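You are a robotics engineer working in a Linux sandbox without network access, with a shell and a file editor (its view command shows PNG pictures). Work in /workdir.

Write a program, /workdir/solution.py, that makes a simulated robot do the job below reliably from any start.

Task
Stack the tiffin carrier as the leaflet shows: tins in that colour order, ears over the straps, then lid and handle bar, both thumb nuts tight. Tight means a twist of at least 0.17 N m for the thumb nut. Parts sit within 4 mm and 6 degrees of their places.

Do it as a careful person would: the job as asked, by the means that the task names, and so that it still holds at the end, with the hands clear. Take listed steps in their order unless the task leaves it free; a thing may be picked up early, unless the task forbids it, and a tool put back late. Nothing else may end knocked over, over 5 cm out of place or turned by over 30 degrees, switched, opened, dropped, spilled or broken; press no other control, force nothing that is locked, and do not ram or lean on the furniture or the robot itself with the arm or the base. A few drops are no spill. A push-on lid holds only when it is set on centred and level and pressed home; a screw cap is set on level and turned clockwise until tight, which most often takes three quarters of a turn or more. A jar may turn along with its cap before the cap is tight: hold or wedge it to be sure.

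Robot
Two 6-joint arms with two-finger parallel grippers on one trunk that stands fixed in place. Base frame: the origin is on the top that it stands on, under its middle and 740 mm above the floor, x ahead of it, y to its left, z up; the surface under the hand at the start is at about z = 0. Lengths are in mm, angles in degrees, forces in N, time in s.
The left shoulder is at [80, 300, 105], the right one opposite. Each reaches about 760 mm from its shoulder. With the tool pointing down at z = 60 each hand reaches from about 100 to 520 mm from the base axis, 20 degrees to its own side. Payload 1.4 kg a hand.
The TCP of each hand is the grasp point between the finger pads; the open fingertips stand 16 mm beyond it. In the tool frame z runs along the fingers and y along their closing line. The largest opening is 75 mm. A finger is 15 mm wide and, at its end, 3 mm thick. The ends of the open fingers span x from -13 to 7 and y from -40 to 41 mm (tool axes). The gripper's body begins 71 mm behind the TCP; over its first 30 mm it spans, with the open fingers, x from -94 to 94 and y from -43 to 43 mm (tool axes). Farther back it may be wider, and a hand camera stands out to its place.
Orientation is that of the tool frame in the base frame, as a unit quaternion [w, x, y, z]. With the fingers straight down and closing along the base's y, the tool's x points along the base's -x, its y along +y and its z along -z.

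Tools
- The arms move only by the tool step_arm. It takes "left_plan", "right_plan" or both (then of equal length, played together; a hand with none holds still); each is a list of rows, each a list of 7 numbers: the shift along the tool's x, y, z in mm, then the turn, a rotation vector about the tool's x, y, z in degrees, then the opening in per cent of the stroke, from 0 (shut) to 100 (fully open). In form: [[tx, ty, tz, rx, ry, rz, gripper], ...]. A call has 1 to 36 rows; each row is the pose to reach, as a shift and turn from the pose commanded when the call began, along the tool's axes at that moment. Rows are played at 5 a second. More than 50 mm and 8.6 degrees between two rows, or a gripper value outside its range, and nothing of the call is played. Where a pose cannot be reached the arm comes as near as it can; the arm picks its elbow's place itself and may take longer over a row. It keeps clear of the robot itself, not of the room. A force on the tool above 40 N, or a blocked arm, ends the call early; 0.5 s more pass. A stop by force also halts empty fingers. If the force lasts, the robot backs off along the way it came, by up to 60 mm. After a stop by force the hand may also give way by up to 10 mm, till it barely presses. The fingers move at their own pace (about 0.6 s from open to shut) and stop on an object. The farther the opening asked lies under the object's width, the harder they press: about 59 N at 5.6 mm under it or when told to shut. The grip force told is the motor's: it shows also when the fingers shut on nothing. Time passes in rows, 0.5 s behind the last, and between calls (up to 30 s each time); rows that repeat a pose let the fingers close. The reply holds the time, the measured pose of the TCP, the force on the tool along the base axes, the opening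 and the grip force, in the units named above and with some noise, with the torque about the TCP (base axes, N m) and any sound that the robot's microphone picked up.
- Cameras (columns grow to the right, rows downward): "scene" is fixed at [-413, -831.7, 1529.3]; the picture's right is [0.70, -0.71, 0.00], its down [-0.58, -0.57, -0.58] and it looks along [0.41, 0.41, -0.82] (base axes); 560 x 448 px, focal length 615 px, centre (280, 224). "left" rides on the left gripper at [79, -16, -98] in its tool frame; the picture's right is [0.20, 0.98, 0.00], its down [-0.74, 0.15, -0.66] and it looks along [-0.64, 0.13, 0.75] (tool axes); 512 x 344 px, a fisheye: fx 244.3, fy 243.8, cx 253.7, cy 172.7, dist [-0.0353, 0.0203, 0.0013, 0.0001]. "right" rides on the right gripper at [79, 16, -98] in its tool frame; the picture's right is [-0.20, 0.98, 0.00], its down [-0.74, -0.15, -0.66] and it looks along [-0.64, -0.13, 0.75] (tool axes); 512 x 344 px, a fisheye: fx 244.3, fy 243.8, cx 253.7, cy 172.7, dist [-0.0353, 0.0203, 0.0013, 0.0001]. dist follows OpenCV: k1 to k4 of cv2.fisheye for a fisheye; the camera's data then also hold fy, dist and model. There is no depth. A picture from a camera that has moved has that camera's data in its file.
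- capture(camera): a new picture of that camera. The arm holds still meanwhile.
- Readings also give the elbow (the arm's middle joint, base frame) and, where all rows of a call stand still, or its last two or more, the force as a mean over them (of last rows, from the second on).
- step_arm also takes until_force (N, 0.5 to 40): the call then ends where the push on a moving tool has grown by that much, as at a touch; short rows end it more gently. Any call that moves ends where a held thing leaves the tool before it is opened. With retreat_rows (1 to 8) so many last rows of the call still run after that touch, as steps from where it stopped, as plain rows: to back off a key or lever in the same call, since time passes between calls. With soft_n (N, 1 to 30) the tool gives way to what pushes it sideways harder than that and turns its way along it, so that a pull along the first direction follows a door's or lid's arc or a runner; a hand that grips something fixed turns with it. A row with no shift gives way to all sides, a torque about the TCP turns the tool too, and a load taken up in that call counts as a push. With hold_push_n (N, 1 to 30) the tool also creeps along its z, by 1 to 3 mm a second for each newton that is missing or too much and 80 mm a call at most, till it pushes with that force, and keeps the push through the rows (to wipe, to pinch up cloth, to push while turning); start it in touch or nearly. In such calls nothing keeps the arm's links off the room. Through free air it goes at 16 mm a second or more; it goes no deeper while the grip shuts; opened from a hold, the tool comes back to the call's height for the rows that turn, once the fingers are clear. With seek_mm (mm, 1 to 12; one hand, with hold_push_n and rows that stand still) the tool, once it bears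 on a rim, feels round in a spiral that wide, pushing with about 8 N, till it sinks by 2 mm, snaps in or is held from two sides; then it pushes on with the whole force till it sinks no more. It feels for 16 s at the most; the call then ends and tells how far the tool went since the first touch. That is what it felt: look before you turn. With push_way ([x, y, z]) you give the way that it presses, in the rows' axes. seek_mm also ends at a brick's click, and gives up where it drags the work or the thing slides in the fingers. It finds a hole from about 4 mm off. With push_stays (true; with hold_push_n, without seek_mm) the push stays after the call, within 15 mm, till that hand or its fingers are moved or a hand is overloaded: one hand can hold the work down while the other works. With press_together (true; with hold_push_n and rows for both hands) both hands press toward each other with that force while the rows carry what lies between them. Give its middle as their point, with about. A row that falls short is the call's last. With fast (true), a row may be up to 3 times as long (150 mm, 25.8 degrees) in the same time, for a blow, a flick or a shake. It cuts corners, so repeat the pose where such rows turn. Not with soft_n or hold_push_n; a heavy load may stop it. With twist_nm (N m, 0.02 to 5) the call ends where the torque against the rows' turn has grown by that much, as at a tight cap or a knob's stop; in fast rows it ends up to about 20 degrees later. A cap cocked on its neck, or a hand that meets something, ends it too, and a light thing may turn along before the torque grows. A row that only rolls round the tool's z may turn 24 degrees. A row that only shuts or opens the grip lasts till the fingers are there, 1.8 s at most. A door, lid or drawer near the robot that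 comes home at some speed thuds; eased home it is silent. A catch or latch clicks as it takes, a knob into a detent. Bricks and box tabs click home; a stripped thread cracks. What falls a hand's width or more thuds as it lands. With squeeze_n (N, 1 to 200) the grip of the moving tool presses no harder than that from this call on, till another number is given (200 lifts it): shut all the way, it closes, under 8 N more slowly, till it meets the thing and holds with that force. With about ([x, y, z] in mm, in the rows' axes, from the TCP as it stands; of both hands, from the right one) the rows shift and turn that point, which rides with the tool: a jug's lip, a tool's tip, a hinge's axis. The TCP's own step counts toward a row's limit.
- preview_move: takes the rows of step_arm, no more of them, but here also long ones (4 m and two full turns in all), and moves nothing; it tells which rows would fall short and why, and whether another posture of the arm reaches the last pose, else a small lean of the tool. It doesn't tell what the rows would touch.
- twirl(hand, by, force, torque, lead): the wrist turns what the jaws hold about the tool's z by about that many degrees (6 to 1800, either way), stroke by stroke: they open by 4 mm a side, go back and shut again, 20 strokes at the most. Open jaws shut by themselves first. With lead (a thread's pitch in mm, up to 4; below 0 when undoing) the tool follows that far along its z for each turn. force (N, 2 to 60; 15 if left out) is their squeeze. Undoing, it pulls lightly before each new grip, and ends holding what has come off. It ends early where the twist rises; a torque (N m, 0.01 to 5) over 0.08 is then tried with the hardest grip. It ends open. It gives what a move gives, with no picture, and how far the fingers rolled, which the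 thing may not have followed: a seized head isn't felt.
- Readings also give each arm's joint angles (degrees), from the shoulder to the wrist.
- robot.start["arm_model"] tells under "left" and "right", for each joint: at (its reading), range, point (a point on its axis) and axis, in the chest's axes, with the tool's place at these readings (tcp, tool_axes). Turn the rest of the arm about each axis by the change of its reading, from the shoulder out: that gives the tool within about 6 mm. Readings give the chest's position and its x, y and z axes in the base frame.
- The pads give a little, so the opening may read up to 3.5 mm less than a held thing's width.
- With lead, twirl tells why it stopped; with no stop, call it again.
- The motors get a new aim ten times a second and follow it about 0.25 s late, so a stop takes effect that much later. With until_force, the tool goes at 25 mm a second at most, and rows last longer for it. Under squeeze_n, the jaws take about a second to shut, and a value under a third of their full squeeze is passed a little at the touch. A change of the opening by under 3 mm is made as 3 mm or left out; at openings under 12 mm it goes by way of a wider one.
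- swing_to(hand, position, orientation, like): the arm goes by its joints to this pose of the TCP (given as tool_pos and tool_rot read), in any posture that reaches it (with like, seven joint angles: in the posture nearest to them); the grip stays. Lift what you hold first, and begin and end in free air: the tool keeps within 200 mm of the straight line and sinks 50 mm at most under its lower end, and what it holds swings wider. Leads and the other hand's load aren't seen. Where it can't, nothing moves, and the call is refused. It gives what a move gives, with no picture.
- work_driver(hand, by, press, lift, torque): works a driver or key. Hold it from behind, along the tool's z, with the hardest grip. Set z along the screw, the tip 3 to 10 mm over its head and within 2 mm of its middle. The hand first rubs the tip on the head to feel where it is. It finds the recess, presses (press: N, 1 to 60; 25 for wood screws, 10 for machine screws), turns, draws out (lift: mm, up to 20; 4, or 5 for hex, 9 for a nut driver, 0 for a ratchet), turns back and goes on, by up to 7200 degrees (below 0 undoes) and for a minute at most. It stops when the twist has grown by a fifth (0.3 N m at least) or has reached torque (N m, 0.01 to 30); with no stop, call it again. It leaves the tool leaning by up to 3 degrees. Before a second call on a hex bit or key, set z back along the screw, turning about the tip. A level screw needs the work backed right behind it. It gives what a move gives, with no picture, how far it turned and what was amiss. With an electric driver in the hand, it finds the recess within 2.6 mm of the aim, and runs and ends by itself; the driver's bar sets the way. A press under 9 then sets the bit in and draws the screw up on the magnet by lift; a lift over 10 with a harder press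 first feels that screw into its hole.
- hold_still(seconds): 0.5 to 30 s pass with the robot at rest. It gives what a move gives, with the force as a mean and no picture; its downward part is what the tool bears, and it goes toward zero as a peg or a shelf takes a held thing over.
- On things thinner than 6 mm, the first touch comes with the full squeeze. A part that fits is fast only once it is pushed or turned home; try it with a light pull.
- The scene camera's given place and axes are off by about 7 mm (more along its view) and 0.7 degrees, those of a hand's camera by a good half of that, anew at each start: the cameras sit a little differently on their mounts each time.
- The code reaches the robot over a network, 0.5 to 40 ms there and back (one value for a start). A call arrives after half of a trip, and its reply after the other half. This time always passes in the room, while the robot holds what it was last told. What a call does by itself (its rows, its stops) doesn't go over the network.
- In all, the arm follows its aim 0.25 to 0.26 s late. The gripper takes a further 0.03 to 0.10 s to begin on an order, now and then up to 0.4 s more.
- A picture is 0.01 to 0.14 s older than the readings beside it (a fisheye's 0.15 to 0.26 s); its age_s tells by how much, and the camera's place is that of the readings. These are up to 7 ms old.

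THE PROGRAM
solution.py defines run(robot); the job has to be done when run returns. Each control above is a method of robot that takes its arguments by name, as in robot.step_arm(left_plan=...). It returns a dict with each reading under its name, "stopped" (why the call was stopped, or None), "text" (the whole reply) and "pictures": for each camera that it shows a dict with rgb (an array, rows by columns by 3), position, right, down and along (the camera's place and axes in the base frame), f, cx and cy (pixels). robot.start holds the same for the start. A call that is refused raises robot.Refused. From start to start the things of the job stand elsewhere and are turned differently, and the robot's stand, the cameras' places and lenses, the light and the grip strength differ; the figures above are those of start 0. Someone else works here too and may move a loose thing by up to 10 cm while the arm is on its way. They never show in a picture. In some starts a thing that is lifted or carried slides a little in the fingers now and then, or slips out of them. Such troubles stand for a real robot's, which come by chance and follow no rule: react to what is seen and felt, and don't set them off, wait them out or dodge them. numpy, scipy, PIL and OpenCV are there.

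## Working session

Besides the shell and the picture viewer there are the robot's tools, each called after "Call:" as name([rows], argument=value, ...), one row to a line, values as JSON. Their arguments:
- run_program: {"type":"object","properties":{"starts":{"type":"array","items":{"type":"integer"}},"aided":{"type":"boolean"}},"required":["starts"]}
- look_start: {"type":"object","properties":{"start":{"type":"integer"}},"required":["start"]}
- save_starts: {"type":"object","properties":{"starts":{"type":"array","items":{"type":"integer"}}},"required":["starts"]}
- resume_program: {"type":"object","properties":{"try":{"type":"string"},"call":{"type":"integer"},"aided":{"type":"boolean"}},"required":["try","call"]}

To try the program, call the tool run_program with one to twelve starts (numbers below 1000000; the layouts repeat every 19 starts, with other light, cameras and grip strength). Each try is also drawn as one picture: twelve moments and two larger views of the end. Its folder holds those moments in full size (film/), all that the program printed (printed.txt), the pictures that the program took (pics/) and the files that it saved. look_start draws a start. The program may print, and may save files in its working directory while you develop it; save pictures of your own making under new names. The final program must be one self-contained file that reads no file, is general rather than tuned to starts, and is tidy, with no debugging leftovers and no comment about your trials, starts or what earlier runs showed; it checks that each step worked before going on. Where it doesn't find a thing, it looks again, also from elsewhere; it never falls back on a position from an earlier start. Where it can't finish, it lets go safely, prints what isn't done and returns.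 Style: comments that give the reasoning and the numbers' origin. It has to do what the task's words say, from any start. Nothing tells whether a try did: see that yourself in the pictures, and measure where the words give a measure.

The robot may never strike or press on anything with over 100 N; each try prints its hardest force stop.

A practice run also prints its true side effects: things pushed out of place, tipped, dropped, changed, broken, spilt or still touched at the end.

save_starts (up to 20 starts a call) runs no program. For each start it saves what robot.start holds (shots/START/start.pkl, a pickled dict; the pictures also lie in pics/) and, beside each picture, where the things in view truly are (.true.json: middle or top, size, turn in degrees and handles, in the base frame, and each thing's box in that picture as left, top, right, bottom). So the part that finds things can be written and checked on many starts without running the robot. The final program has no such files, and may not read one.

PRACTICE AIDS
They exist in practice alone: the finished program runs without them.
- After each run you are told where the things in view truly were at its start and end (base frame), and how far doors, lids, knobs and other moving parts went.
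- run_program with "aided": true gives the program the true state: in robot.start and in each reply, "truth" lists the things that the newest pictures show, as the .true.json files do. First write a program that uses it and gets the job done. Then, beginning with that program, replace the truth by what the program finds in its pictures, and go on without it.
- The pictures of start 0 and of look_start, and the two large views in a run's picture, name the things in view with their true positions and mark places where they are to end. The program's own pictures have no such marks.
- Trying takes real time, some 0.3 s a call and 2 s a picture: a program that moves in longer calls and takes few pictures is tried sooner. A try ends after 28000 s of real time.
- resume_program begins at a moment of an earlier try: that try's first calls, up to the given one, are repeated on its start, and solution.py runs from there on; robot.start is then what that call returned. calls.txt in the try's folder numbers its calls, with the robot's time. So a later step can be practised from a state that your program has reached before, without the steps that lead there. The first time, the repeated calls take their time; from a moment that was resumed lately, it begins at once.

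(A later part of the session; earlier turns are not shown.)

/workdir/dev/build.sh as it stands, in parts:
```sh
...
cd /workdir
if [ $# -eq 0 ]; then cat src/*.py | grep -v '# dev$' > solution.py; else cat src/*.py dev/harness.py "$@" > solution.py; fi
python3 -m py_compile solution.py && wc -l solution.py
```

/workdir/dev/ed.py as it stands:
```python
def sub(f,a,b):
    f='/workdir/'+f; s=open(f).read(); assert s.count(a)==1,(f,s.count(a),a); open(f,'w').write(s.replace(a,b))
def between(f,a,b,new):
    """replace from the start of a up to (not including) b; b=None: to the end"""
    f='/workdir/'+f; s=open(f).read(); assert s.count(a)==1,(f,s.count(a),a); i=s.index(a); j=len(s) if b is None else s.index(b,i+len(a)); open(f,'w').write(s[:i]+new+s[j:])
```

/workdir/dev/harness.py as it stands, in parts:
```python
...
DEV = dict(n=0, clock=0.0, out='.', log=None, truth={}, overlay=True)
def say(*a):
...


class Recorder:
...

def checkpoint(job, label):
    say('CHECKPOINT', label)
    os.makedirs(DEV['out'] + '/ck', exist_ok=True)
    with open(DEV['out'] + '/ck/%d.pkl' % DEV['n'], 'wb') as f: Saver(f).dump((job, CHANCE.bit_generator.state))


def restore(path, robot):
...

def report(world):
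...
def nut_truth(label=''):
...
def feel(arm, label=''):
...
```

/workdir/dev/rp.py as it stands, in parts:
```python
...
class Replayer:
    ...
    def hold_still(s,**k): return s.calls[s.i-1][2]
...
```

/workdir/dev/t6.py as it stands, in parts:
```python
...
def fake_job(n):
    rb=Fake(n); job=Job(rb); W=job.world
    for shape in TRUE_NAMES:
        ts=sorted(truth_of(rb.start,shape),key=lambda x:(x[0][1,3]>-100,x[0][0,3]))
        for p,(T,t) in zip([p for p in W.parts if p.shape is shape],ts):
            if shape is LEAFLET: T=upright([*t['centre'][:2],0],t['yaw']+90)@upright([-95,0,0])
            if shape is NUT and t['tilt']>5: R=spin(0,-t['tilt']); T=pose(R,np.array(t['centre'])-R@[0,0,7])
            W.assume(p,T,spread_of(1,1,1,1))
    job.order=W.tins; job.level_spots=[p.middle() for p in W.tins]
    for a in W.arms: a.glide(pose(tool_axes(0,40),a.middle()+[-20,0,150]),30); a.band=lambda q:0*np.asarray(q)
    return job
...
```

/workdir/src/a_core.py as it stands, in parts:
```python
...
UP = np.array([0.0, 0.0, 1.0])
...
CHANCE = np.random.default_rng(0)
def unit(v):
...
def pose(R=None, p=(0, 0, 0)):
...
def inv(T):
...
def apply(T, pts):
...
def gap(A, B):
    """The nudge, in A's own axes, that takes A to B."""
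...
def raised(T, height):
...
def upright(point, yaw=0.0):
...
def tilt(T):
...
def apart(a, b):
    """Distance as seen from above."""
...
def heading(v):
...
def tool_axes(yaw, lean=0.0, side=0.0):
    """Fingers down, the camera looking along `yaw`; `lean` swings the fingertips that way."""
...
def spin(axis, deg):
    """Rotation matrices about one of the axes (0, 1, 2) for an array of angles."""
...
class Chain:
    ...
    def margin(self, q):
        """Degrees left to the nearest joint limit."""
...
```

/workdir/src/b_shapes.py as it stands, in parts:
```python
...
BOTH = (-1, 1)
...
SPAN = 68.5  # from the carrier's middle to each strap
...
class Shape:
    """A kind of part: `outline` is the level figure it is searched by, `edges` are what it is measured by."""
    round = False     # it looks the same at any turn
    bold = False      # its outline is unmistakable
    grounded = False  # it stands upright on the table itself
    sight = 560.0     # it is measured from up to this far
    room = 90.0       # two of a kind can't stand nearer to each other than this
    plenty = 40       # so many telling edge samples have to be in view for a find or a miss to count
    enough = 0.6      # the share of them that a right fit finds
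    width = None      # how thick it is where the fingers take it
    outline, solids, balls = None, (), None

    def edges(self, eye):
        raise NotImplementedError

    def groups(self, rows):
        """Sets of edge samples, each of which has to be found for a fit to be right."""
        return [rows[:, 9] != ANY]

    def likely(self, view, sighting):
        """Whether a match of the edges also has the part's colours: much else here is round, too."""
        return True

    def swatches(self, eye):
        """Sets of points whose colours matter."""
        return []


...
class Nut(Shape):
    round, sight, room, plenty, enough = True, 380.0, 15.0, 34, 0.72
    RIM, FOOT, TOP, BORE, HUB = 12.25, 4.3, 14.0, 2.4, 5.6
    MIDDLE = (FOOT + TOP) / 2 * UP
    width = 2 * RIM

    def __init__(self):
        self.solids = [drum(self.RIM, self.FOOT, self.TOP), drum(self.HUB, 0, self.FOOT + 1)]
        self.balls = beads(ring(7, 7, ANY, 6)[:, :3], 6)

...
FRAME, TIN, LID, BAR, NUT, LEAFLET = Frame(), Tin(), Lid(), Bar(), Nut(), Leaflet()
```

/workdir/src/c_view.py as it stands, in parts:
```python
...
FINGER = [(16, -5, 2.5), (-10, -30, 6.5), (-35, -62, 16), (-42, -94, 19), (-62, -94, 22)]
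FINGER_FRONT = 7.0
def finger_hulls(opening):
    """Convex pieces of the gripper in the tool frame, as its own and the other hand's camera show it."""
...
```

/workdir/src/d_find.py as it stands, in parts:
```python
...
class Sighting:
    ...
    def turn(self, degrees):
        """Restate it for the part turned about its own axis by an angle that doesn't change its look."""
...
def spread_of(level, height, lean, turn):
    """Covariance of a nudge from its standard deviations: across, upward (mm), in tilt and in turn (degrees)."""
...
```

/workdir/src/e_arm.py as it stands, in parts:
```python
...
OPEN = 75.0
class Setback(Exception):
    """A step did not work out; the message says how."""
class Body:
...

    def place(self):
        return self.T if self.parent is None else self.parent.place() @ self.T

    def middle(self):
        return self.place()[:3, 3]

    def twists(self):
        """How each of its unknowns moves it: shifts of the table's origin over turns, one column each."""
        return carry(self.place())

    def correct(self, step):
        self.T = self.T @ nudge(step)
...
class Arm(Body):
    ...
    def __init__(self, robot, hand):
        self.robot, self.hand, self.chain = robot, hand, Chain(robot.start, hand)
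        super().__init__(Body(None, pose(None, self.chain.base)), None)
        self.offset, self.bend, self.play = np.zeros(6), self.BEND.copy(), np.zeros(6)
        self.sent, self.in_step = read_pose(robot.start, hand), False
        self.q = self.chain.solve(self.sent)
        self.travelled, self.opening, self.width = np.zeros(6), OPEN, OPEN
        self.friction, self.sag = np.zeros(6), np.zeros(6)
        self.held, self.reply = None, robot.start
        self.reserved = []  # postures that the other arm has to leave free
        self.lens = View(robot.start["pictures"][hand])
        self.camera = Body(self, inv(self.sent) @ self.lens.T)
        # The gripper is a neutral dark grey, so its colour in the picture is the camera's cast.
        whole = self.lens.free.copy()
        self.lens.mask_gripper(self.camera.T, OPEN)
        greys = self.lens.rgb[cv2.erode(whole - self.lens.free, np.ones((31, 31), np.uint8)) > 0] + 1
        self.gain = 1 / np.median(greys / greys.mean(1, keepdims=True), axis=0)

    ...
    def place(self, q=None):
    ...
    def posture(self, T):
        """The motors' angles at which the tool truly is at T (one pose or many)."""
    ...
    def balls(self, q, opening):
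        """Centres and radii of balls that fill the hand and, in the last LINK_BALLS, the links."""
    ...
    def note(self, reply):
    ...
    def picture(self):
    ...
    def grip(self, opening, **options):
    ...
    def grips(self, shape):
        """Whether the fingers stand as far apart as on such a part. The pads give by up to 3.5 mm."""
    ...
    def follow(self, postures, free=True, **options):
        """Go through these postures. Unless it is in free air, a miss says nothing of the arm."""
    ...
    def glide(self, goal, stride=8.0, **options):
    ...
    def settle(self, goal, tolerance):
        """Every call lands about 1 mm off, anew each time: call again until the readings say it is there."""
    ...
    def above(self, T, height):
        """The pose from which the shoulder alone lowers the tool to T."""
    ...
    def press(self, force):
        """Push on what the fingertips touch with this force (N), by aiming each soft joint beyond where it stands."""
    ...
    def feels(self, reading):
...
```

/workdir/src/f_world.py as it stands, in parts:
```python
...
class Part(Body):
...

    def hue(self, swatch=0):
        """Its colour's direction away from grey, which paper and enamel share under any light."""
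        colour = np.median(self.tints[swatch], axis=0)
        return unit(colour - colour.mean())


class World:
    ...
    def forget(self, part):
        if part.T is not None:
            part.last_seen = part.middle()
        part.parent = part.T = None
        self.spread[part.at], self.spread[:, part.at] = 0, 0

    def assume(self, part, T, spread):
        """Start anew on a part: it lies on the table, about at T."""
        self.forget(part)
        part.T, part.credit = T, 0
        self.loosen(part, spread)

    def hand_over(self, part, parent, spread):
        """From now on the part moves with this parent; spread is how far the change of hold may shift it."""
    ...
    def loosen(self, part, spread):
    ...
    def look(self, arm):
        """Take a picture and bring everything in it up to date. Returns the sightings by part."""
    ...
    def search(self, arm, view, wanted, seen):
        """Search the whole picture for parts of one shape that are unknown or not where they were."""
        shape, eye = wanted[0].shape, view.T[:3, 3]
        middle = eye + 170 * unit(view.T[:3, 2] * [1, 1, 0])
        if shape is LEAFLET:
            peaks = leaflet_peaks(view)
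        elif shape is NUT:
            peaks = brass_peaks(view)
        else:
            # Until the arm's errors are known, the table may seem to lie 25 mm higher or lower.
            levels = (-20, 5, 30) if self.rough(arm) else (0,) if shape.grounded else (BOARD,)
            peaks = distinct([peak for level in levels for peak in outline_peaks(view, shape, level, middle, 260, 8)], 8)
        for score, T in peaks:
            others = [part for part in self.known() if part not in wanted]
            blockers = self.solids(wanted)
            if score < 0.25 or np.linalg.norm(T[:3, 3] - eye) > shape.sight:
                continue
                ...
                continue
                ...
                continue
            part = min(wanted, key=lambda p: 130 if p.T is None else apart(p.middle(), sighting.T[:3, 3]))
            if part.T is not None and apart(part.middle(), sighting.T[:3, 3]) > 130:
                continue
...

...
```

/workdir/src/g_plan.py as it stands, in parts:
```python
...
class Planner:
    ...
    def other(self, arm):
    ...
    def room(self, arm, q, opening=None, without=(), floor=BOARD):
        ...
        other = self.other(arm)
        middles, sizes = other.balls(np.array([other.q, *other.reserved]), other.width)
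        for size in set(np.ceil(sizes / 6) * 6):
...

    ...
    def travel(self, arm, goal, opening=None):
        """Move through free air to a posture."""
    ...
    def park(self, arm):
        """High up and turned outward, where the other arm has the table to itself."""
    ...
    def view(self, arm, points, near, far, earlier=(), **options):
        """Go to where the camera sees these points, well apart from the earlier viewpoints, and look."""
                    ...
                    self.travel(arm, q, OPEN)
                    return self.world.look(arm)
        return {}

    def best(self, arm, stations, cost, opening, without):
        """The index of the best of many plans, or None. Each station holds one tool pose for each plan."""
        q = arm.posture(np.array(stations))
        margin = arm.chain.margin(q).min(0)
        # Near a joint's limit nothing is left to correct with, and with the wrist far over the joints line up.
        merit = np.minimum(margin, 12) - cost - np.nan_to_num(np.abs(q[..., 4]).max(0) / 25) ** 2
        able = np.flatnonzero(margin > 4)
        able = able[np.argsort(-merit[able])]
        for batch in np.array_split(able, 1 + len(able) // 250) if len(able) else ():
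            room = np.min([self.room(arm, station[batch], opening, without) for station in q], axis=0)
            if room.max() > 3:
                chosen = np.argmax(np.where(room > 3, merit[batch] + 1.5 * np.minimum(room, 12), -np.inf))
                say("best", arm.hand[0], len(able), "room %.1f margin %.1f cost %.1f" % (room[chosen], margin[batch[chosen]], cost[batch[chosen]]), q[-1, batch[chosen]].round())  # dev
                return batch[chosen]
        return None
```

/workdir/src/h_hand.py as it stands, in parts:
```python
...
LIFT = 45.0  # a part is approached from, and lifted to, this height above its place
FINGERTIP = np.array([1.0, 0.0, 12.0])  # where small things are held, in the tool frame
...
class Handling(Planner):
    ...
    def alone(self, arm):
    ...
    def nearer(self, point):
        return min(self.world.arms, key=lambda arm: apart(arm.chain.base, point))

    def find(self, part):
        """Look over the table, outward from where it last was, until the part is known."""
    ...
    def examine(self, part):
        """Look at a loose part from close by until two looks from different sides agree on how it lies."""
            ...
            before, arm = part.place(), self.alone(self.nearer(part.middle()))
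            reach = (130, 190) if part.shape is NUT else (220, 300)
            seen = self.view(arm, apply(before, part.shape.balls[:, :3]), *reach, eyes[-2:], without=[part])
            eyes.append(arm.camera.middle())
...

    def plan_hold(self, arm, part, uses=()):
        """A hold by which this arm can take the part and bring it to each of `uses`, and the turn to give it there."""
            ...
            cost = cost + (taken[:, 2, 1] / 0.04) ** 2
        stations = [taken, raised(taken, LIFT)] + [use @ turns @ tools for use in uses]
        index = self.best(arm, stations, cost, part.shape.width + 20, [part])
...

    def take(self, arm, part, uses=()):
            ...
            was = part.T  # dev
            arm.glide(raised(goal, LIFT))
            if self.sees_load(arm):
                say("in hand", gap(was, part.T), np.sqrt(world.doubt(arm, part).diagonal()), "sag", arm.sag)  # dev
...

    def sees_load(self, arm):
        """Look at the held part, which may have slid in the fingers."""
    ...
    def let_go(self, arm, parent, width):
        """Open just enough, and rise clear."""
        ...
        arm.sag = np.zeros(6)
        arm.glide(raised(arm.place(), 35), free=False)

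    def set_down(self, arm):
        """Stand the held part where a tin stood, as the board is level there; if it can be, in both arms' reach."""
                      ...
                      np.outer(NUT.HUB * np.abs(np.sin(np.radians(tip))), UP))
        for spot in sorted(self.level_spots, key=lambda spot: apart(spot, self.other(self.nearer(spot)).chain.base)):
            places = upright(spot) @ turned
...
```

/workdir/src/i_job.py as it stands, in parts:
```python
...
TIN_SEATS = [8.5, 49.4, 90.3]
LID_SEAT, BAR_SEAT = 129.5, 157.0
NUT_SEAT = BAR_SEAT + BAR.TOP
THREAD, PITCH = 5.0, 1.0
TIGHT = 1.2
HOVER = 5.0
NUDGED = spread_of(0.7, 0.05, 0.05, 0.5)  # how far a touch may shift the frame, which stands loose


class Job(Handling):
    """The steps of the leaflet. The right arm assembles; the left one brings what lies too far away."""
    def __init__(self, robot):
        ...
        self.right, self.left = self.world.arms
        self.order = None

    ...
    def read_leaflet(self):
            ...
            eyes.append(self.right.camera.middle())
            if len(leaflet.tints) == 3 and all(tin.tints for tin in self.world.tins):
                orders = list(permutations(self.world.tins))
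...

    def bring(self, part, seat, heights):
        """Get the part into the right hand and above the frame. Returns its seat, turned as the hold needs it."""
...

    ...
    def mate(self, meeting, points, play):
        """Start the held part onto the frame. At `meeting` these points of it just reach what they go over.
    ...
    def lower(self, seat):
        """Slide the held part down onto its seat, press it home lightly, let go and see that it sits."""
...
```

View /workdir/runs/023_start3/film.png

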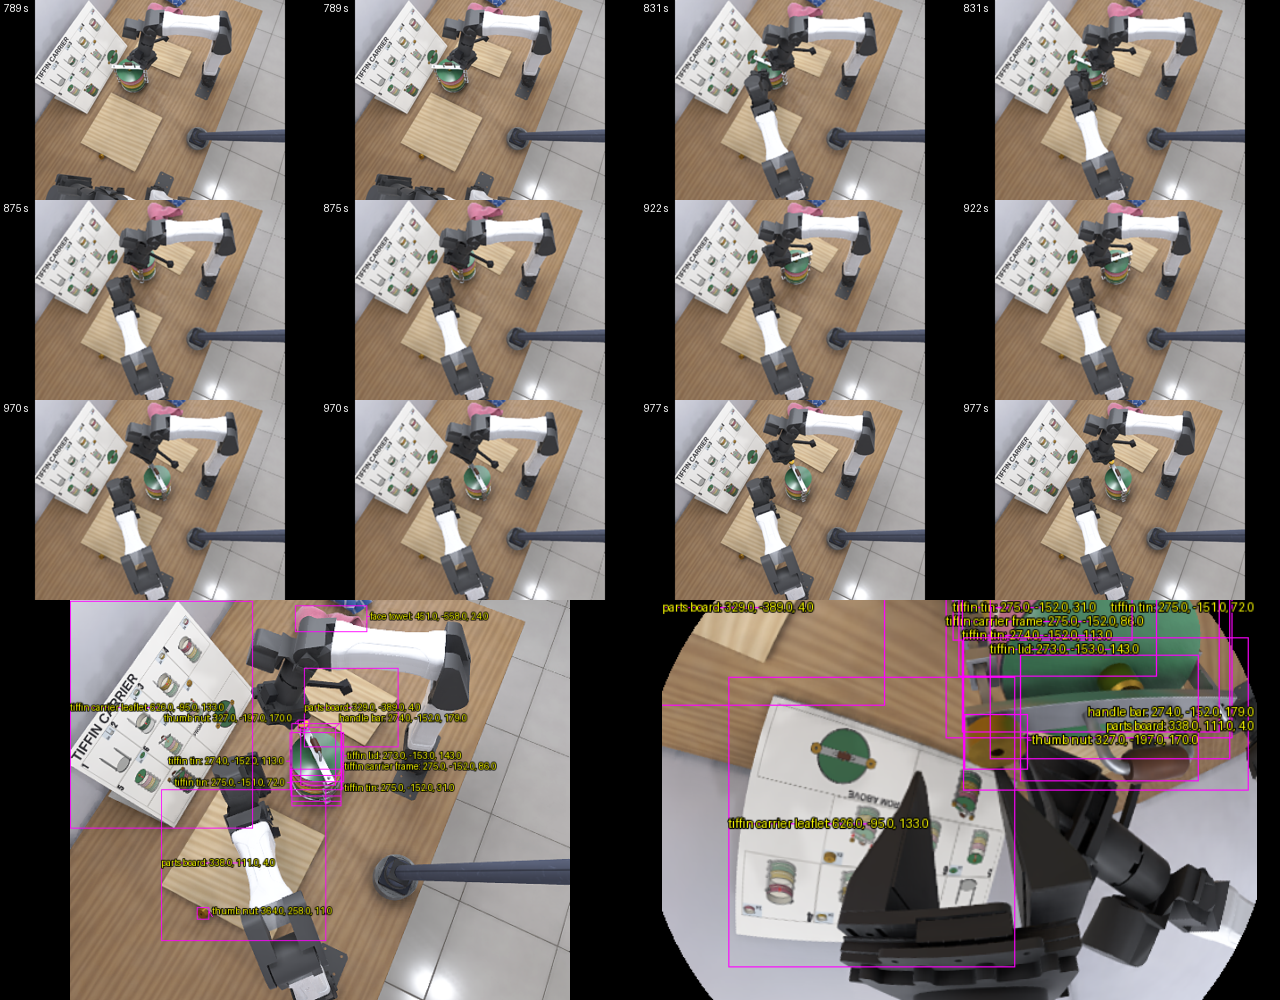

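```bash
cd /workdir
grep -h "sits\|down" runs/013_start*/dev.txt | cut -c1-120; grep -h NOTE runs/02[0-3]*/dev.txt runs/013*/dev.txt | cut -c1-200 | head; grep -v " look " runs/023_start3/dev.txt | tail -8 | cut -c1-200
```

```text
268 257s   down [-0.15 -0.35  1.97  0.05  0.14 -0.09] [-1.2, -0.9, 5.7]
272 261s   sits [ 0.21  0.12  2.16  0.17 -0.06 -0.56]
407 371s   down [-0.55  0.44  0.82 -0.08  0.04 -0.42] [-1.0, -0.8, 4.9]
411 376s   sits [-0.54  0.21  0.85 -0.30  0.06 -0.38]
509 457s   down [-0.57  0.61 -0.25  0.14  0.13 -0.10] [1.6, 0.0, 1.2]
513 461s   sits [-0.60 -0.20 -0.79 -0.36  0.23 -0.19]
541 492s   down [ 1.17 -0.02 -0.58 -0.01 -0.27  0.21] [0.8, 0.3, 2.5]
545 496s   sits [ 1.27 -0.15 -0.85 -0.20  0.17  0.23]
659 587s   down [ 0.21 -0.45 -0.60 -0.24  0.08  0.36] [1.0, 0.8, 1.8]
663 591s   sits [ 0.98 -0.16 -1.10 -0.06  0.54  0.32]
132 154s   down [ 0.05 -0.82  2.50  0.01 -0.02  0.28] [-0.3, -1.2, 7.5]
136 159s   sits [-1.00 -0.25  1.50 -0.05  0.41  0.16]
207 220s   down [-0.25 -0.24  0.86  0.00  0.11  0.02] [1.2, 0.5, 2.6]
211 225s   sits [-1.12  2.09  0.35  0.15  0.41 -1.32]
251 262s   down [ 0.51 -0.04 -0.53  0.04 -0.04 -0.19] [2.1, 1.0, 3.8]
255 266s   sits [ 0.99 -0.61 -0.54 -0.25 -0.09  0.05]
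278 293s   down [ 1.73 -0.67 -1.06 -0.61 -0.61  0.03] [2.9, 1.5, 2.8]
282 297s   sits [ 1.53 -0.44 -0.65 -0.26 -0.06 -0.09]
420 404s   down [ 0.50  0.30  2.63 -0.14 -0.88 -0.13] [3.4, 1.0, 5.0]
424 408s   sits [-1.53 -0.02  2.30 -0.65 -0.35 -0.47]
96 124s   down [-0.33  0.16  1.90 -0.17 -0.11 -0.17] [-1.5, 0.5, 3.9]
100 128s   sits [-0.03 -0.10  1.80 -0.42 -0.19  0.22]
174 192s   down [ 0.08 -0.05  0.16  0.02 -0.26 -0.21] [1.2, -0.5, 5.2]
178 197s   sits [ 0.22  0.08  0.16  0.00 -0.41  0.20]
255 262s   down [ 0.83 -0.49 -0.82 -0.06 -0.25 -0.03] [1.4, 0.8, 2.5]
259 266s   sits [ 0.83 -0.63 -1.08 -0.22 -0.29 -0.06]
287 294s   down [ 0.68 -0.93 -0.69 -0.56 -0.11  0.23] [2.2, 0.1, 2.3]
291 299s   sits [ 1.07 -1.07 -0.80 -0.34 -0.03  0.30]
411 393s   down [-1.47 -1.15  3.63 -0.55  1.56  0.12] [1.0, 0.4, 2.2]
415 397s   sits [-1.93 -0.31  2.33  0.44  2.74 -0.32]
    ~~~~~~~~~~~^^
  File "solution.py", line 1938, in tighten
    self.see_nut(); nut_truth()
    ~~~~~~~~~~~~^^
  File "solution.py", line 1883, in see_nut
    raise Setback("the thumb nut isn't to be seen on its stud")
<run_path>.Setback: the thumb nut isn't to be seen on its stud
```

```bash
cd /workdir && cat > /tmp/e.py <<'E'
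exec(open('/workdir/dev/ed.py').read())
# ---- world
sub('src/f_world.py','''    def hue(self, swatch=0):
        """Its colour's direction away from grey, which paper and enamel share under any light."""
        colour = np.median(self.tints[swatch], axis=0)''','''    def place(self):
        if self.T is None:
            raise Setback("the %s isn't where it was" % self.name)
        return super().place()

    def whereabouts(self):
        return self.last_seen if self.T is None else self.middle()

    def hue(self, swatch=0):
        """Its colour's direction away from grey, which paper and enamel share under any light."""
        colour = np.median(self.tints.get(swatch, [0 * UP]), axis=0)''')
sub('src/f_world.py','''        if part.T is not None:
            part.last_seen = part.middle()
        part.parent = part.T = None''','''        part.last_seen, part.parent, part.T = part.whereabouts(), None, None''')
sub('src/f_world.py','''    def assume(self, part, T, spread):
        """Start anew on a part: it lies on the table, about at T."""
        self.forget(part)
        part.T, part.credit = T, 0''','''    def assume(self, part, T, spread, parent=None):
        """Start anew on a part: it lies about at T."""
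        self.forget(part)
        part.parent, part.T, part.credit = parent, T, 0''')
sub('src/f_world.py','''key=lambda p: 130 if p.T is None else apart(p.middle(), sighting.T[:3, 3]))''','''key=lambda p: min(apart(p.whereabouts(), sighting.T[:3, 3]), 130 + (p.T is not None)))''')
# ---- planner
sub('src/g_plan.py','np.array([other.q, *other.reserved])','np.array(other.reserved or [other.q])')
sub('src/e_arm.py','# postures that the other arm has to leave free','# if any, the postures that the other arm has to leave free instead of the present one')
# ---- handling
sub('src/h_hand.py','''        return min(self.world.arms, key=lambda arm: apart(arm.chain.base, point))
''','''        """The nearer arm, unless only the other one's hand is empty."""
        return min(self.world.arms, key=lambda arm: (bool(arm.held), apart(arm.chain.base, point)))
''')
sub('src/h_hand.py','''key=lambda spot: apart(spot, self.other(self.nearer(spot)).chain.base)):''','''key=lambda spot: max(apart(spot, each.chain.base) for each in self.world.arms)):''')
sub('src/h_hand.py','''            arm.glide(raised(goal, LIFT))
            if self.sees_load(arm):''','''            arm.glide(raised(goal, self.lift_for(part)))
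            if self.sees_load(arm):''')
sub('src/h_hand.py','''        stations = [taken, raised(taken, LIFT)] +''','''        stations = [taken, raised(taken, self.lift_for(part))] +''')
sub('src/h_hand.py','''    def plan_hold(self, arm, part, uses=()):''','''    def lift_for(self, part):
        """How far a part has to rise straight up to be free; on the frame, past the studs."""
        frame = self.world.frame
        on_frame = frame.T is not None and apart(part.middle(), frame.middle()) < 30
        return max(LIFT, on_frame * (FRAME.STUD_TOP + 5 - part.middle()[2]))

    def plan_hold(self, arm, part, uses=()):''')
s=open('/workdir/src/h_hand.py').read()
open('/workdir/src/h_hand.py','w').write(s+'''
    def recover(self):
        """After a setback: get both hands clear and empty, and learn what became of what they held."""
        world = self.world
        for arm in world.arms:
            part, arm.reserved = arm.held, []
            arm.note(arm.robot.hold_still(seconds=1.0))
            if part and arm.grips(part.shape):
                arm.glide(arm.above(raised(arm.place(), self.lift_for(part) - 30), 30), free=False)
            elif arm.opening < OPEN:
                self.let_go(arm, None, part.shape.width if part else min(arm.width, NUT.width))
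                if part:
                    world.loosen(part, spread_of(5, 5, 10, 5))
                    if part not in world.look(arm):
                        world.forget(part)
                arm.grip(OPEN)
        self.find(world.frame)
        for arm in world.arms:
            if arm.held:
                self.set_down(self.alone(arm))
''')
sub('src/h_hand.py','''        arm.glide(raised(arm.place(), 35), free=False)''','''        arm.glide(arm.above(raised(arm.place(), 15), 20), free=False)''')
sub('src/h_hand.py','''        arm.glide(arm.above(raised(arm.place(), 15), 20), free=False)''','''        arm.glide(raised(arm.place(), 35), free=False)''')
# ---- job
sub('src/i_job.py','TIGHT = 1.2\n','TIGHT = 0.17\n')
between('src/i_job.py','            if len(leaflet.tints) == 3 and all(','    def bring(self','''            self.hues = [leaflet.hue(band) for band in range(3)]
            if self.sort_tins(0) > 0.8:
                return
            for tin in self.world.tins:
                self.examine(tin)
        raise Setback("the leaflet's colours can't be matched to the tins")

    def sort_tins(self, level):
        """Put the tins from this level up in the leaflet's order. Returns the worst match of hues (1: the same)."""
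        orders = list(permutations(self.world.tins[level:]))
        fits = np.array([[tin.hue() @ hue for tin, hue in zip(order, self.hues[level:])] for order in orders])
        best = np.argmax(fits.sum(1))
        self.world.tins[level:] = orders[best]
        say("order", fits[best])  # dev
        return fits[best].min()

''')
sub('src/i_job.py','self.order = None','self.hues = self.nut = None')
between('src/i_job.py','        self.world.look(arm)\n        say("  sits"',None,'''        self.world.look(arm)
        if top[2, 3] > arm.middle()[2]:
            arm.glide(top, 25)
        if not self.sits(part, seat):
            raise Setback("the %s doesn't sit right" % part.name)

    def sits(self, part, seat):
        """Whether the part is seen down on its seat all round. One that was lost above the frame is tried there."""
        world, frame, eyes, shown = self.world, self.world.frame, [], False
        self.find(frame)
        if apart(part.whereabouts(), apply(frame.place(), seat[:3, 3])) > 40:
            return False
        if part.T is None:
            world.assume(part, seat, spread_of(2, 4, 3, 1), frame)
        world.hand_over(part, frame, spread_of(1, 1, 1, 0.5))
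        for _ in range(3):
            riders = [frame] + [other for other in world.parts if other.parent is frame]
            shown |= part in self.view(self.alone(self.right), apply(part.place(), part.shape.balls[:, :3]),
                                       *part.shape.close, eyes, without=riders)
            eyes.append(self.right.camera.middle())
            rise = (apply(part.T, part.shape.balls[:, :3]) - apply(seat, part.shape.balls[:, :3]))[:, 2].max()
            say("  sits", part.name, shown, gap(seat, part.T), "rise %.1f" % rise)  # dev
            # The task allows 4 mm.
            if shown and max(apart(part.T[:3, 3], seat[:3, 3]), rise) < 3.5:
                return True
        world.hand_over(part, None, 0)
        if not shown:
            world.forget(part)
        return False

    def stack_tin(self, level):
        z = TIN_SEATS[level]
        if self.sits(self.world.tins[level], upright(z * UP)):
            return
        self.find(self.world.tins[level])
        self.sort_tins(level)
        studs, straps = (top - TIN.EAR_FOOT - z for top in (FRAME.STUD_TOP, FRAME.STRAP_TOP))
        seat = self.bring(self.world.tins[level], upright(z * UP), [0, studs / 3, 2 * studs / 3, studs + 18])
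        ears = [[s * SPAN, 0, TIN.EAR_FOOT] for s in BOTH]
        # An ear has 1 mm to spare on each side of a strap; along its slot, the stud leaves it 5 mm.
        self.mate(raised(seat, studs), ears, (1, 3))
        self.mate(raised(seat, straps), ears, (3, 1))
        self.lower(seat)

    def put_lid(self):
        lid, seat = self.world.lid, upright(LID_SEAT * UP)
        if not self.sits(lid, seat):
            self.lower(self.bring(lid, seat, [0, 55]))

    def put_bar(self):
        bar, seat, studs = self.world.bar, upright(BAR_SEAT * UP), FRAME.STUD_TOP - BAR_SEAT
        if not self.sits(bar, seat):
            seat = self.bring(bar, seat, [0, studs + 18])
            # Its holes have 0.5 mm to spare, and the studs' rounded tips add about as much.
            self.mate(raised(seat, studs), [[s * SPAN, 0, 0] for s in BOTH], (0.9, 0.9))
            self.lower(seat)

    # ---- the thumb nuts

    def screw_on(self, nut):
        """Set a nut on a free stud, the farther one first, and run it down."""
        world, arm, self.nut = self.world, self.right, nut
        placed = [other.T[0, 3] for other in world.nuts if other.parent is world.frame and other is not nut]
        studs = [[s * SPAN, 0, NUT_SEAT + THREAD] for s in BOTH if all(s * x < 0 for x in placed)]
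        seat = upright(max(studs, key=lambda point: apart(apply(world.frame.place(), point), arm.chain.base)))
        if nut.parent is not world.frame and not any(self.sits(nut, upright(stud)) for stud in studs):
            top = FRAME.STUD_TOP - seat[2, 3]
            seat = self.bring(nut, seat, [0, top + 18])
            self.mate(raised(seat, top), [[0, 0, 0]], (0.7, 0.7))
            self.lower(seat)
        self.run_down()

    def on_nut(self, yaw, lean):
        """Tool poses that hold the nut, a little above its middle so that the fingertips clear the bar."""
        axes = tool_axes(yaw, lean)
        return pose(axes, self.nut.middle() + NUT.MIDDLE + UP - axes @ FINGERTIP)

    def plan_strokes(self):
        """The leans and headings of the strokes that the hand has room for, the longest first.

        At this height the wrist can't point the fingers straight down, so rolling them would wrench the nut. Instead
        the leaning hand swings round the stud's axis, as a spanner would.
        """
        arm, plans = self.alone(self.right), []
        yaws = heading(self.nut.middle() - arm.chain.base) + np.arange(67.5, -68, -7.5)
        for lean in range(16, 52, 3):
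            q = arm.posture(raised(self.on_nut(yaws, lean), 4))
            able = arm.chain.margin(q) > 4
            if able.any():
                able[able] = self.room(arm, q[able], NUT.width + 12, [self.nut]) > 4
            for stretch in np.split(np.arange(len(yaws)), np.flatnonzero(np.diff(able)) + 1):
                if able[stretch[0]] and len(stretch) > 4:
                    plans.append((lean, yaws[stretch]))
        if not plans:
            raise Setback("the hand has no room to turn the thumb nut")
        return sorted(plans, key=lambda plan: abs(plan[0] - 22) / 6 - len(plan[1]))

    def reach_nut(self, yaw, lean):
        """Bring the open fingers down round the nut."""
        arm = self.right
        self.travel(arm, arm.posture(arm.above(self.on_nut(yaw, lean), 35)), NUT.width + 12)
        self.see_nut()
        arm.glide(self.on_nut(yaw, lean))

    def see_nut(self):
        """Returns how high the nut stands above its seat. Each stroke may shift the carrier a little."""
        world = self.world
        for doubt in (1, 16, 100):
            world.loosen(world.frame, doubt * NUDGED)
            world.loosen(self.nut, doubt * spread_of(0.1, 0.5, 0.2, 0))
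            if self.nut in world.look(self.right):
                return self.nut.T[2, 3] - NUT_SEAT
        world.forget(self.nut)
        raise Setback("the thumb nut isn't to be seen on its stud")

    def swing(self, start, end, lean, sink=0.0):
        yaws = np.linspace(start, end, 2 + int(abs(end - start) / 7.6))[1:]
        self.right.follow(self.right.posture(raised(self.on_nut(yaws, lean), -sink)), free=False)

    def run_down(self):
        """Turn the nut until it sinks no more. The grip is so light that it slips on a nut that is home."""
        arm, (lean, yaws) = self.right, self.plan_strokes()[0]
        first, yaw, last = yaws[[0, len(yaws) // 2, -1]]
        say("stroke", lean, first - last)  # dev
        self.reach_nut(yaw, lean)
        # The height is seen to 0.1 mm, so it is compared over as many strokes as make two thirds of a turn.
        heights, span = [], int(np.ceil(240 / (first - last)))
        for _ in range(int(2 * 360 * THREAD / PITCH / (first - last))):
            self.swing(yaw, first, lean)
            heights.append(self.see_nut())
            say("nut height %.2f" % heights[-1], self.nut.T[:2, 3], gap(arm.place(), self.on_nut(first, lean))[:3]); nut_truth()  # dev
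            if len(heights) > span and heights[-1 - span] - heights[-1] < PITCH / 3 and heights[-1] < 2:
                return arm.glide(arm.above(arm.place(), 35))
            arm.grip(0, squeeze_n=8)
            # Aiming a little lower bears on the nut with a newton or so, which starts and follows the thread.
            self.swing(first, last, lean, PITCH)
            arm.grip(NUT.width + 12)
            yaw = last
        raise Setback("the thumb nut doesn't run down its stud")

    def plan_steady(self):
        """A last stroke's lean and first heading, and a pose in which the left fingertips bear on the lid meanwhile."""
        count = 4000
        yaw, lean, side = CHANCE.uniform([-180, 10, -15], [60, 80, 15], (count, 3)).T
        axes, cost = tool_axes(yaw, lean, side), (side / 10) ** 2 + lean / 20
        spots = self.world.lid.middle() + spin(2, CHANCE.uniform(0, 360, count)) @ LID.SHOULDER
        tools = pose(axes, spots - axes @ [FINGER_FRONT, 0, FINGER[0][0]])
        for lean, yaws in self.plan_strokes()[:3]:
            for first in yaws[:-4:3]:
                self.right.reserved = list(self.right.posture(self.on_nut(first - np.arange(0, 31, 15), lean)))
                index = self.best(self.left, [raised(tools, 12), raised(tools, 40)], cost, 14, ())
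                self.right.reserved = []
                if index is not None:
                    return lean, first, tools[index]
        raise Setback("the left hand has no room to steady the carrier")

    def twists(self, first, lean):
        """Swing on by 30 degrees in steps of 2, telling after each the twist (N m) about the nut's axis."""
        arm = self.right
        for yaw in first - np.arange(0, 30, 2.0):
            self.swing(yaw, yaw - 2, lean)
            yield (arm.feels("torque") + np.cross(arm.middle() - self.nut.middle(), arm.feels("contact_force")) / 1000)[2]

    def tighten(self, nut):
        """Turn the nut with the hardest grip. The left hand bears on the lid, or the carrier would turn along."""
        right, left, frame, self.nut = self.right, self.left, self.world.frame, nut
        if nut.parent is not frame:
            self.screw_on(nut)
        lean, first, rest = self.plan_steady()
        self.reach_nut(first, lean)
        # The motors tell their own friction as twist, too: a stroke with open fingers shows how much.
        friction = np.convolve(np.pad(list(self.twists(first, lean)), 3, "reflect"), np.ones(7) / 7, "valid")
        self.swing(first - 30, first, lean)
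        self.travel(left, left.posture(raised(rest, 40)), 14)
        rest, stood = inv(frame.place()) @ rest, frame.place()
        self.world.look(left)
        left.glide(raised(frame.place() @ rest, 3))
        left.settle(raised(frame.place() @ rest, 2), 2)
        left.press(-9 * UP)
        feel(left, "left press"); say(left.middle() - (frame.place() @ rest)[:3, 3], friction)  # dev
        for _ in range(6):
            self.see_nut()
            nut_truth()  # dev
            if abs(gap(stood, frame.place())[5]) > 10:
                break
            right.settle(self.on_nut(first, lean), 1.2)
            right.grip(0, squeeze_n=200)
            felt = [0, 0]
            for twist, idle in zip(self.twists(first, lean), friction):
                felt.append(twist - idle)
                # A reading scatters by 0.05 N m, so the mean of three has to be well over what is asked.
                if np.mean(felt[-3:]) > TIGHT + 0.11:
                    say("tight", np.array(felt)); right.picture(); nut_truth()  # dev
                    right.grip(NUT.width + 12)
                    left.glide(raised(left.place(), 40), free=False)
                    self.park(left)
                    return right.glide(right.above(right.place(), 35), free=False)
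            say("not tight", np.array(felt))  # dev
            right.grip(NUT.width + 12)
            self.swing(first - 30, first, lean)
        raise Setback("the thumb nut doesn't get tight")

    # ---- all of it

    def steps(self):
        ordinals, nuts = ("first", "second", "third"), self.world.nuts
        return ([("find the parts", self.survey), ("read the leaflet", self.read_leaflet)]
                + [("stack the %s tin" % ordinals[level], partial(self.stack_tin, level)) for level in range(3)]
                + [("put on the lid", self.put_lid), ("put on the handle bar", self.put_bar)]
                + [("screw on the %s nut" % nth, partial(self.screw_on, nut)) for nth, nut in zip(ordinals, nuts)]
                + [("tighten the %s nut" % nth, partial(self.tighten, nut)) for nth, nut in zip(ordinals, nuts)])

    def persist(self, step):
        """Try a step until it has worked, with both hands made free before each new try. False if it never did."""
        for attempt in range(7):
            try:
                if attempt:
                    self.recover()
                step()
                checkpoint(self)  # dev
                return True
            except Setback as setback:
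                print("Setback: %s." % setback)
                say("SETBACK", setback, [f.name for f in traceback.extract_tb(setback.__traceback__)][1:])  # dev
        return False

    def stand_back(self):
        self.recover()
        for arm in self.world.arms:
            self.park(arm)


def run(robot):
    job = Job(robot)
    steps = job.steps()
    while steps and job.persist(steps[0][1]):
        steps.pop(0)
    if not job.persist(job.stand_back):
        steps.append(("get the hands clear", job.stand_back))
    if steps:
        print("Not done: %s." % ", ".join(name for name, _ in steps))
    else:
        print("The tiffin carrier is stacked and both thumb nuts are tight.")
''')
sub('src/b_shapes.py','''    room = 90.0  ''','''    close = 200, 290  # and best from this far
    room = 90.0  ''')
sub('src/b_shapes.py','round, sight, room, plenty, enough = True, 380.0, 15.0, 34, 0.72','round, sight, close, room, plenty, enough = True, 380.0, (130, 190), 15.0, 34, 0.72')
sub('src/h_hand.py','''            reach = (130, 190) if part.shape is NUT else (220, 300)
''','')
sub('src/h_hand.py','*reach, eyes[-2:]','*part.shape.close, eyes[-2:]')
sub('dev/harness.py','''def checkpoint(job, label):
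    say('CHECKPOINT', label)''','''def checkpoint(job):
    job.done = getattr(job, 'done', 0) + 1
    say('CHECKPOINT', job.done)
    if DEV['out'] == '/tmp': return''')
sub('dev/t6.py',"job.order=W.tins;","job.hues=np.eye(3);")
E
python3 /tmp/e.py
cat > dev/y2.py <<'E'

def run(robot):
    robot = Recorder(robot)
    job = restore(open('/workdir/dev/resume.txt').read().strip(), robot) if robot.start['clock'] > 0 else Job(robot)
    steps = job.steps()[getattr(job, 'done', 0):]
    try:
        while steps and job.persist(steps[0][1]):
            steps.pop(0)
        job.persist(job.stand_back)
        print("left:", [n for n, _ in steps][:1])
    except Exception:
        say(traceback.format_exc()[-900:]); print("CRASH")
    report(job.world)
E
cat > dev/t10.py <<'E'
__name__='x'
exec(open('/workdir/dev/t6.py').read())
def built(n):
    job=fake_job(n); W=job.world
    for p,z in zip(W.tins+[W.lid,W.bar],TIN_SEATS+[LID_SEAT,BAR_SEAT]):
        W.assume(p,upright(z*UP),spread_of(1,1,1,1),W.frame)
    return job
if len(sys.argv)>1:
  for n in map(int,sys.argv[1:]):
    job=built(n); W=job.world; out=[]
    for nut,s in zip(W.nuts,BOTH): W.assume(nut,upright([s*SPAN,0,NUT_SEAT]),spread_of(1,1,1,1),W.frame)
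    for nut in W.nuts:
        t=time.process_time()
        try:
            job.nut=nut; lean,first,rest=job.plan_steady(); out.append('lean %d first %d left lean %.0f (%.0fs) |'%(lean,first-heading(nut.middle()-job.right.chain.base),180-tilt(rest),time.process_time()-t))
        except Setback as e: out.append(' FAIL '+str(e)+' |')
    print(n,*out)
E
export OMP_NUM_THREADS=1 OPENBLAS_NUM_THREADS=1; (timeout 500 python3 dev/t10.py 0 1 2 3 4 5 6 7 8 9 > /tmp/o1 2>&1 &  timeout 500 python3 dev/t10.py 10 11 12 13 14 15 16 17 18 >/tmp/o2 2>&1; wait); cat /tmp/o1 /tmp/o2
```

```text
0  FAIL the left hand has no room to steady the carrier | lean 22 first 67 left lean 72 (1s) |
1 lean 28 first 67 left lean 70 (0s) | lean 25 first 67 left lean 79 (1s) |
2 lean 25 first 67 left lean 75 (1s) | lean 37 first 59 left lean 59 (1s) |
3 lean 37 first 59 left lean 71 (0s) | lean 25 first 67 left lean 79 (1s) |
4 lean 25 first 67 left lean 60 (1s) | lean 28 first 67 left lean 58 (0s) |
5  FAIL the left hand has no room to steady the carrier | lean 22 first 67 left lean 68 (0s) |
6  FAIL the left hand has no room to steady the carrier | lean 28 first 67 left lean 71 (0s) |
7 lean 22 first 67 left lean 79 (1s) | lean 34 first 60 left lean 60 (0s) |
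8 lean 25 first 67 left lean 58 (2s) | lean 43 first 67 left lean 63 (1s) |
9 lean 22 first 67 left lean 61 (2s) | lean 31 first 67 left lean 67 (1s) |
10 lean 28 first 67 left lean 77 (1s) | lean 43 first 60 left lean 59 (0s) |
11 lean 25 first 67 left lean 64 (0s) |  FAIL the left hand has no room to steady the carrier |
12 lean 28 first 67 left lean 51 (1s) | lean 37 first 60 left lean 53 (0s) |
13 lean 22 first 60 left lean 78 (1s) | lean 31 first 67 left lean 66 (1s) |
14  FAIL the left hand has no room to steady the carrier | lean 31 first 67 left lean 64 (1s) |
15  FAIL the left hand has no room to steady the carrier | lean 22 first 67 left lean 61 (0s) |
16 lean 22 first 60 left lean 68 (1s) | lean 28 first 67 left lean 50 (1s) |
17  FAIL the left hand has no room to steady the carrier | lean 22 first 67 left lean 67 (0s) |
18 lean 22 first 60 left lean 62 (0s) |  FAIL the left hand has no room to steady the carrier |
```

```bash
cd /workdir && cat > /tmp/c.py <<'E'
import sys; args=sys.argv[1:]; sys.argv=sys.argv[:1]
exec(open('/workdir/dev/t10.py').read())
for n in map(int,args):
    job=built(n); W=job.world; self=job
    for nut,s in zip(W.nuts,BOTH): W.assume(nut,upright([s*SPAN,0,NUT_SEAT]),spread_of(1,1,1,1),W.frame)
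    for nut in W.nuts:
        job.nut=nut
        count=6000
        res=[]
        for mode in ('base','roll'):
            yaw, lean, roll = CHANCE.uniform([-180, 10, -15], [60, 80, 15], (count, 3)).T
            axes = tool_axes(yaw, lean) @ spin(2,roll*(1 if mode=='base' else 12))
            corners=np.array([[x,y,16] for x in (-5,7) for y in (-9.5,9.5)])
            low=corners[np.argmin(axes[:,2]@corners.T,1)]
            spots = W.lid.middle() + spin(2, CHANCE.uniform(0, 360, count)) @ np.array([46,0,10.5])
            tools = pose(axes, spots - (axes @ low[...,None])[...,0])
            q=job.left.posture(raised(tools,12)); ok=job.left.chain.margin(q)>4
            job.right.reserved=[job.right.posture(pose(tool_axes(-90,45),[80,-600,300]))]
            ok[ok]=job.room(job.left,q[ok],14)>3
            q=q[ok][:300]
            sol=W.solids; best=[]
            plans=job.plan_strokes()
            W.solids=lambda *a:[]
            for lean,yaws in plans[:1]+[max(plans,key=lambda p:p[0])]:
                row=[]
                for first in yaws[:-4:4]:
                    job.right.reserved=list(self.right.posture(self.on_nut(first - np.arange(0, 31, 15), lean)))
                    row.append(int(job.room(job.left,q,14).max()) if len(q) else -99)
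                best.append((lean,row))
            W.solids=sol; job.right.reserved=[]
            res.append((len(q),best))
        print(n,W.frame.middle()[:2].round(),int(heading(nut.middle()-W.frame.middle())),res)
E
export OMP_NUM_THREADS=1 OPENBLAS_NUM_THREADS=1; python3 /tmp/c.py 0 5 6 11 14 15 17 18
```

```text
0 [ 351.00 -191.00] 96 [(300, [(25, [-2, -26, -18, -4]), (49, [-2, -2])]), (300, [(25, [10, 8, -3, -4]), (49, [-2, 10])])]
0 [ 351.00 -191.00] -84 [(300, [(22, [49, 49, 51, 50]), (49, [66, 54, 48])]), (300, [(22, [56, 47, 45, 43]), (49, [64, 48, 44])])]
5 [ 328.00 -185.00] 96 [(300, [(25, [-1, -24, -19, -8]), (49, [-4, 1])]), (300, [(25, [15, 1, -4, -7]), (49, [3, 2])])]
5 [ 328.00 -185.00] -84 [(300, [(22, [50, 46, 50, 50]), (49, [67, 53, 49])]), (300, [(22, [60, 48, 48, 46]), (49, [65, 49, 44])])]
6 [ 295.00 -204.00] 99 [(300, [(22, [-12, -22, -21, -22]), (49, [3, 13])]), (300, [(22, [1, 6, 0, 2]), (49, [18, 31])])]
6 [ 295.00 -204.00] -80 [(300, [(28, [51, 50, 48, 47]), (49, [58, 50, 41])]), (300, [(28, [59, 50, 48, 46]), (49, [57, 50, 40])])]
11 [ 359.00 -141.00] -69 [(300, [(25, [50, 49, 49, 45]), (49, [61, 51, 44])]), (300, [(25, [55, 47, 45, 45]), (49, [59, 48, 39])])]
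11 [ 359.00 -141.00] 110 [(300, [(28, [-10, -18, -17, -9]), (49, [5, 22])]), (300, [(28, [13, -4, -8, 4]), (49, [8, 22])])]
14 [382.00 -67.00] 88 [(300, [(34, [3, -23, -20, -21]), (49, [-7, -21])]), (300, [(34, [15, -6, -14, 0]), (49, [0, -5])])]
14 [382.00 -67.00] -91 [(300, [(31, [55, 45, 45, 41]), (49, [67, 60, 46, 41])]), (300, [(31, [72, 59, 48, 44]), (49, [74, 61, 49, 42])])]
15 [ 349.00 -147.00] 81 [(300, [(31, [11, -15, -21, -17]), (49, [-16, -5])]), (300, [(31, [23, 0, -4, -5]), (49, [4, 0])])]
15 [ 349.00 -147.00] -98 [(300, [(22, [52, 46, 47, 49]), (49, [77, 61, 51, 44])]), (300, [(22, [63, 50, 48, 47]), (49, [73, 58, 49, 43])])]
17 [ 353.00 -159.00] 91 [(300, [(28, [7, -21, -24, -17]), (49, [-7, -5])]), (300, [(28, [18, 9, -9, 0]), (49, [-2, 0])])]
17 [ 353.00 -159.00] -88 [(300, [(22, [43, 43, 47, 47]), (49, [71, 54, 47])]), (300, [(22, [67, 52, 47, 48]), (49, [72, 55, 49])])]
18 [ 274.00 -149.00] -77 [(300, [(22, [49, 48, 51, 49]), (49, [65, 52, 47])]), (300, [(22, [60, 47, 46, 46]), (49, [63, 48, 45])])]
18 [ 274.00 -149.00] 102 [(300, [(22, [-1, -17, -19, -16]), (49, [10, 30])]), (300, [(22, [7, 5, 0, 0]), (49, [15, 26])])]
```

```bash
cd /workdir && cat > /tmp/e.py <<'E'
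exec(open('/workdir/dev/ed.py').read())
between('src/i_job.py','    def plan_steady(self):','    def twists(self, first','''    def plan_steady(self):
        """A last stroke's lean and first heading, and the pose and push with which the left hand steadies the carrier.

        Its fingertips bear on the lid; or, where the right hand is in the way, they stand against the tins on the side
        that these would swing to.
        """
        count, middle = 6000, self.world.frame.middle()
        yaw, lean, roll, around, z = CHANCE.uniform([-180, 10, -90, -1, 70], [60, 85, 90, 1, 115], (count, 5)).T
        axes, wedged = tool_axes(yaw, lean) @ spin(2, roll), np.arange(count)[:, None] % 2
        out = np.where(wedged, spin(2, heading(self.nut.middle() - middle) + 90 + 45 * around)[..., 0], UP)
        spots = np.where(wedged, middle + TIN.WALL * out + np.outer(z, UP),
                         self.world.lid.middle() + spin(2, 180 * around) @ LID.SHOULDER)
        corners = apply(pose(axes), np.vstack(finger_hulls(NARROW)))
        foremost = corners[np.arange(count), np.argmin(corners @ out[..., None], axis=1)[:, 0]]
        tools = [pose(axes, spots - foremost + off * out) for off in (1, 12, 40)]
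        cost = 3 * (roll / 90) ** 2 + wedged[:, 0] * (5 + 6 * around ** 2)
        for lean, yaws in self.plan_strokes()[:3]:
            for first in yaws[:-4:3]:
                self.right.reserved = list(self.right.posture(self.on_nut(first - np.arange(0, 31, 15), lean)))
                index = self.best(self.left, tools[1:], cost, NARROW, ())
                self.right.reserved = []
                if index is not None:
                    return lean, first, tools[0][index], -out[index] * (2 if wedged[index] else 9)
        raise Setback("the left hand has no room to steady the carrier")

    def steady(self, tool, push):
        arm, frame = self.left, self.world.frame
        on_frame = inv(frame.place()) @ tool
        self.travel(arm, arm.posture(pose(None, -40 * unit(push)) @ tool), NARROW)
        self.world.look(arm)
        tool = frame.place() @ on_frame
        arm.glide(pose(None, -3 * unit(push)) @ tool)
        arm.settle(tool, 2)
        arm.press(push)
        feel(arm, "left press"); say(push, arm.middle() - tool[:3, 3])  # dev

''')
between('src/i_job.py','        self.travel(left, left.posture(raised(rest, 40)), 14)','        for _ in range(6):\n            self.see_nut()','''        self.steady(tool, push)
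        say("friction", friction)  # dev
        stood = frame.place()
''')
sub('src/i_job.py','lean, first, rest = self.plan_steady()','lean, first, tool, push = self.plan_steady()')
sub('src/i_job.py','left.glide(raised(left.place(), 40), free=False)','left.glide(pose(None, -40 * unit(push)) @ left.place(), free=False)')
sub('src/i_job.py','frame.place())[5]) > 10:','frame.place())[5]) > 15:')
sub('src/i_job.py','The left hand bears on the lid, or the carrier would turn along.','Unsteadied, the carrier would turn along from about 0.2 N m.')
sub('src/i_job.py','HOVER = 5.0\n','HOVER = 5.0\nNARROW = 14.0  # the least opening that the fingers go to directly\n')
sub('dev/t10.py',"lean,first,rest=job","lean,first,rest,push=job")
sub('dev/t10.py',"out.append('lean %d first","out.append(str(push.round())+'lean %d first")
E
python3 /tmp/e.py; export OMP_NUM_THREADS=1 OPENBLAS_NUM_THREADS=1; (timeout 500 python3 dev/t10.py 0 1 2 3 4 5 6 7 8 9 > /tmp/o1 2>&1 &  timeout 500 python3 dev/t10.py 10 11 12 13 14 15 16 17 18 >/tmp/o2 2>&1; wait); cat /tmp/o1 /tmp/o2 | sed 's/\.00//g'
```

```text
0 [ 2  0 -0]lean 25 first 67 left lean 68 (1s) | [-0 -0 -9]lean 22 first 67 left lean 75 (1s) |
1 [-0 -0 -9]lean 28 first 67 left lean 78 (1s) | [-0 -0 -9]lean 25 first 67 left lean 66 (1s) |
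2 [-0 -0 -9]lean 25 first 67 left lean 81 (1s) | [-0 -0 -9]lean 37 first 59 left lean 84 (0s) |
3 [-0 -0 -9]lean 37 first 59 left lean 66 (0s) | [-0 -0 -9]lean 25 first 67 left lean 60 (1s) |
4 [-0 -0 -9]lean 25 first 67 left lean 67 (1s) | [-0 -0 -9]lean 28 first 67 left lean 84 (1s) |
5 [ 2  0 -0]lean 25 first 67 left lean 29 (1s) | [-0 -0 -9]lean 22 first 67 left lean 81 (0s) |
6 [ 2 -0 -0]lean 22 first 67 left lean 24 (1s) | [-0 -0 -9]lean 28 first 67 left lean 72 (1s) |
7 [-0 -0 -9]lean 22 first 67 left lean 64 (1s) | [-0 -0 -9]lean 34 first 60 left lean 67 (0s) |
8 [-0 -0 -9]lean 25 first 67 left lean 50 (1s) | [-0 -0 -9]lean 43 first 67 left lean 49 (0s) |
9 [-0 -0 -9]lean 22 first 67 left lean 59 (1s) | [-0 -0 -9]lean 31 first 67 left lean 72 (0s) |
10 [-0 -0 -9]lean 28 first 67 left lean 85 (1s) | [-0 -0 -9]lean 43 first 60 left lean 67 (0s) |
11 [-0 -0 -9]lean 25 first 67 left lean 79 (1s) | [ 2  0 -0]lean 28 first 67 left lean 24 (1s) |
12 [-0 -0 -9]lean 28 first 67 left lean 43 (1s) | [-0 -0 -9]lean 37 first 60 left lean 57 (0s) |
13 [-0 -0 -9]lean 22 first 60 left lean 81 (0s) | [-0 -0 -9]lean 31 first 67 left lean 69 (0s) |
14 [ 2 -0 -0]lean 34 first 60 left lean 37 (1s) | [-0 -0 -9]lean 31 first 67 left lean 66 (0s) |
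15 [ 2 -0 -0]lean 31 first 67 left lean 17 (1s) | [-0 -0 -9]lean 22 first 67 left lean 81 (0s) |
16 [-0 -0 -9]lean 22 first 60 left lean 79 (0s) | [-0 -0 -9]lean 28 first 67 left lean 67 (0s) |
17 [ 2 -0 -0]lean 28 first 67 left lean 61 (1s) | [-0 -0 -9]lean 22 first 67 left lean 75 (1s) |
18 [-0 -0 -9]lean 22 first 60 left lean 84 (1s) | [ 2  0 -0]lean 22 first 67 left lean 27 (1s) |
```

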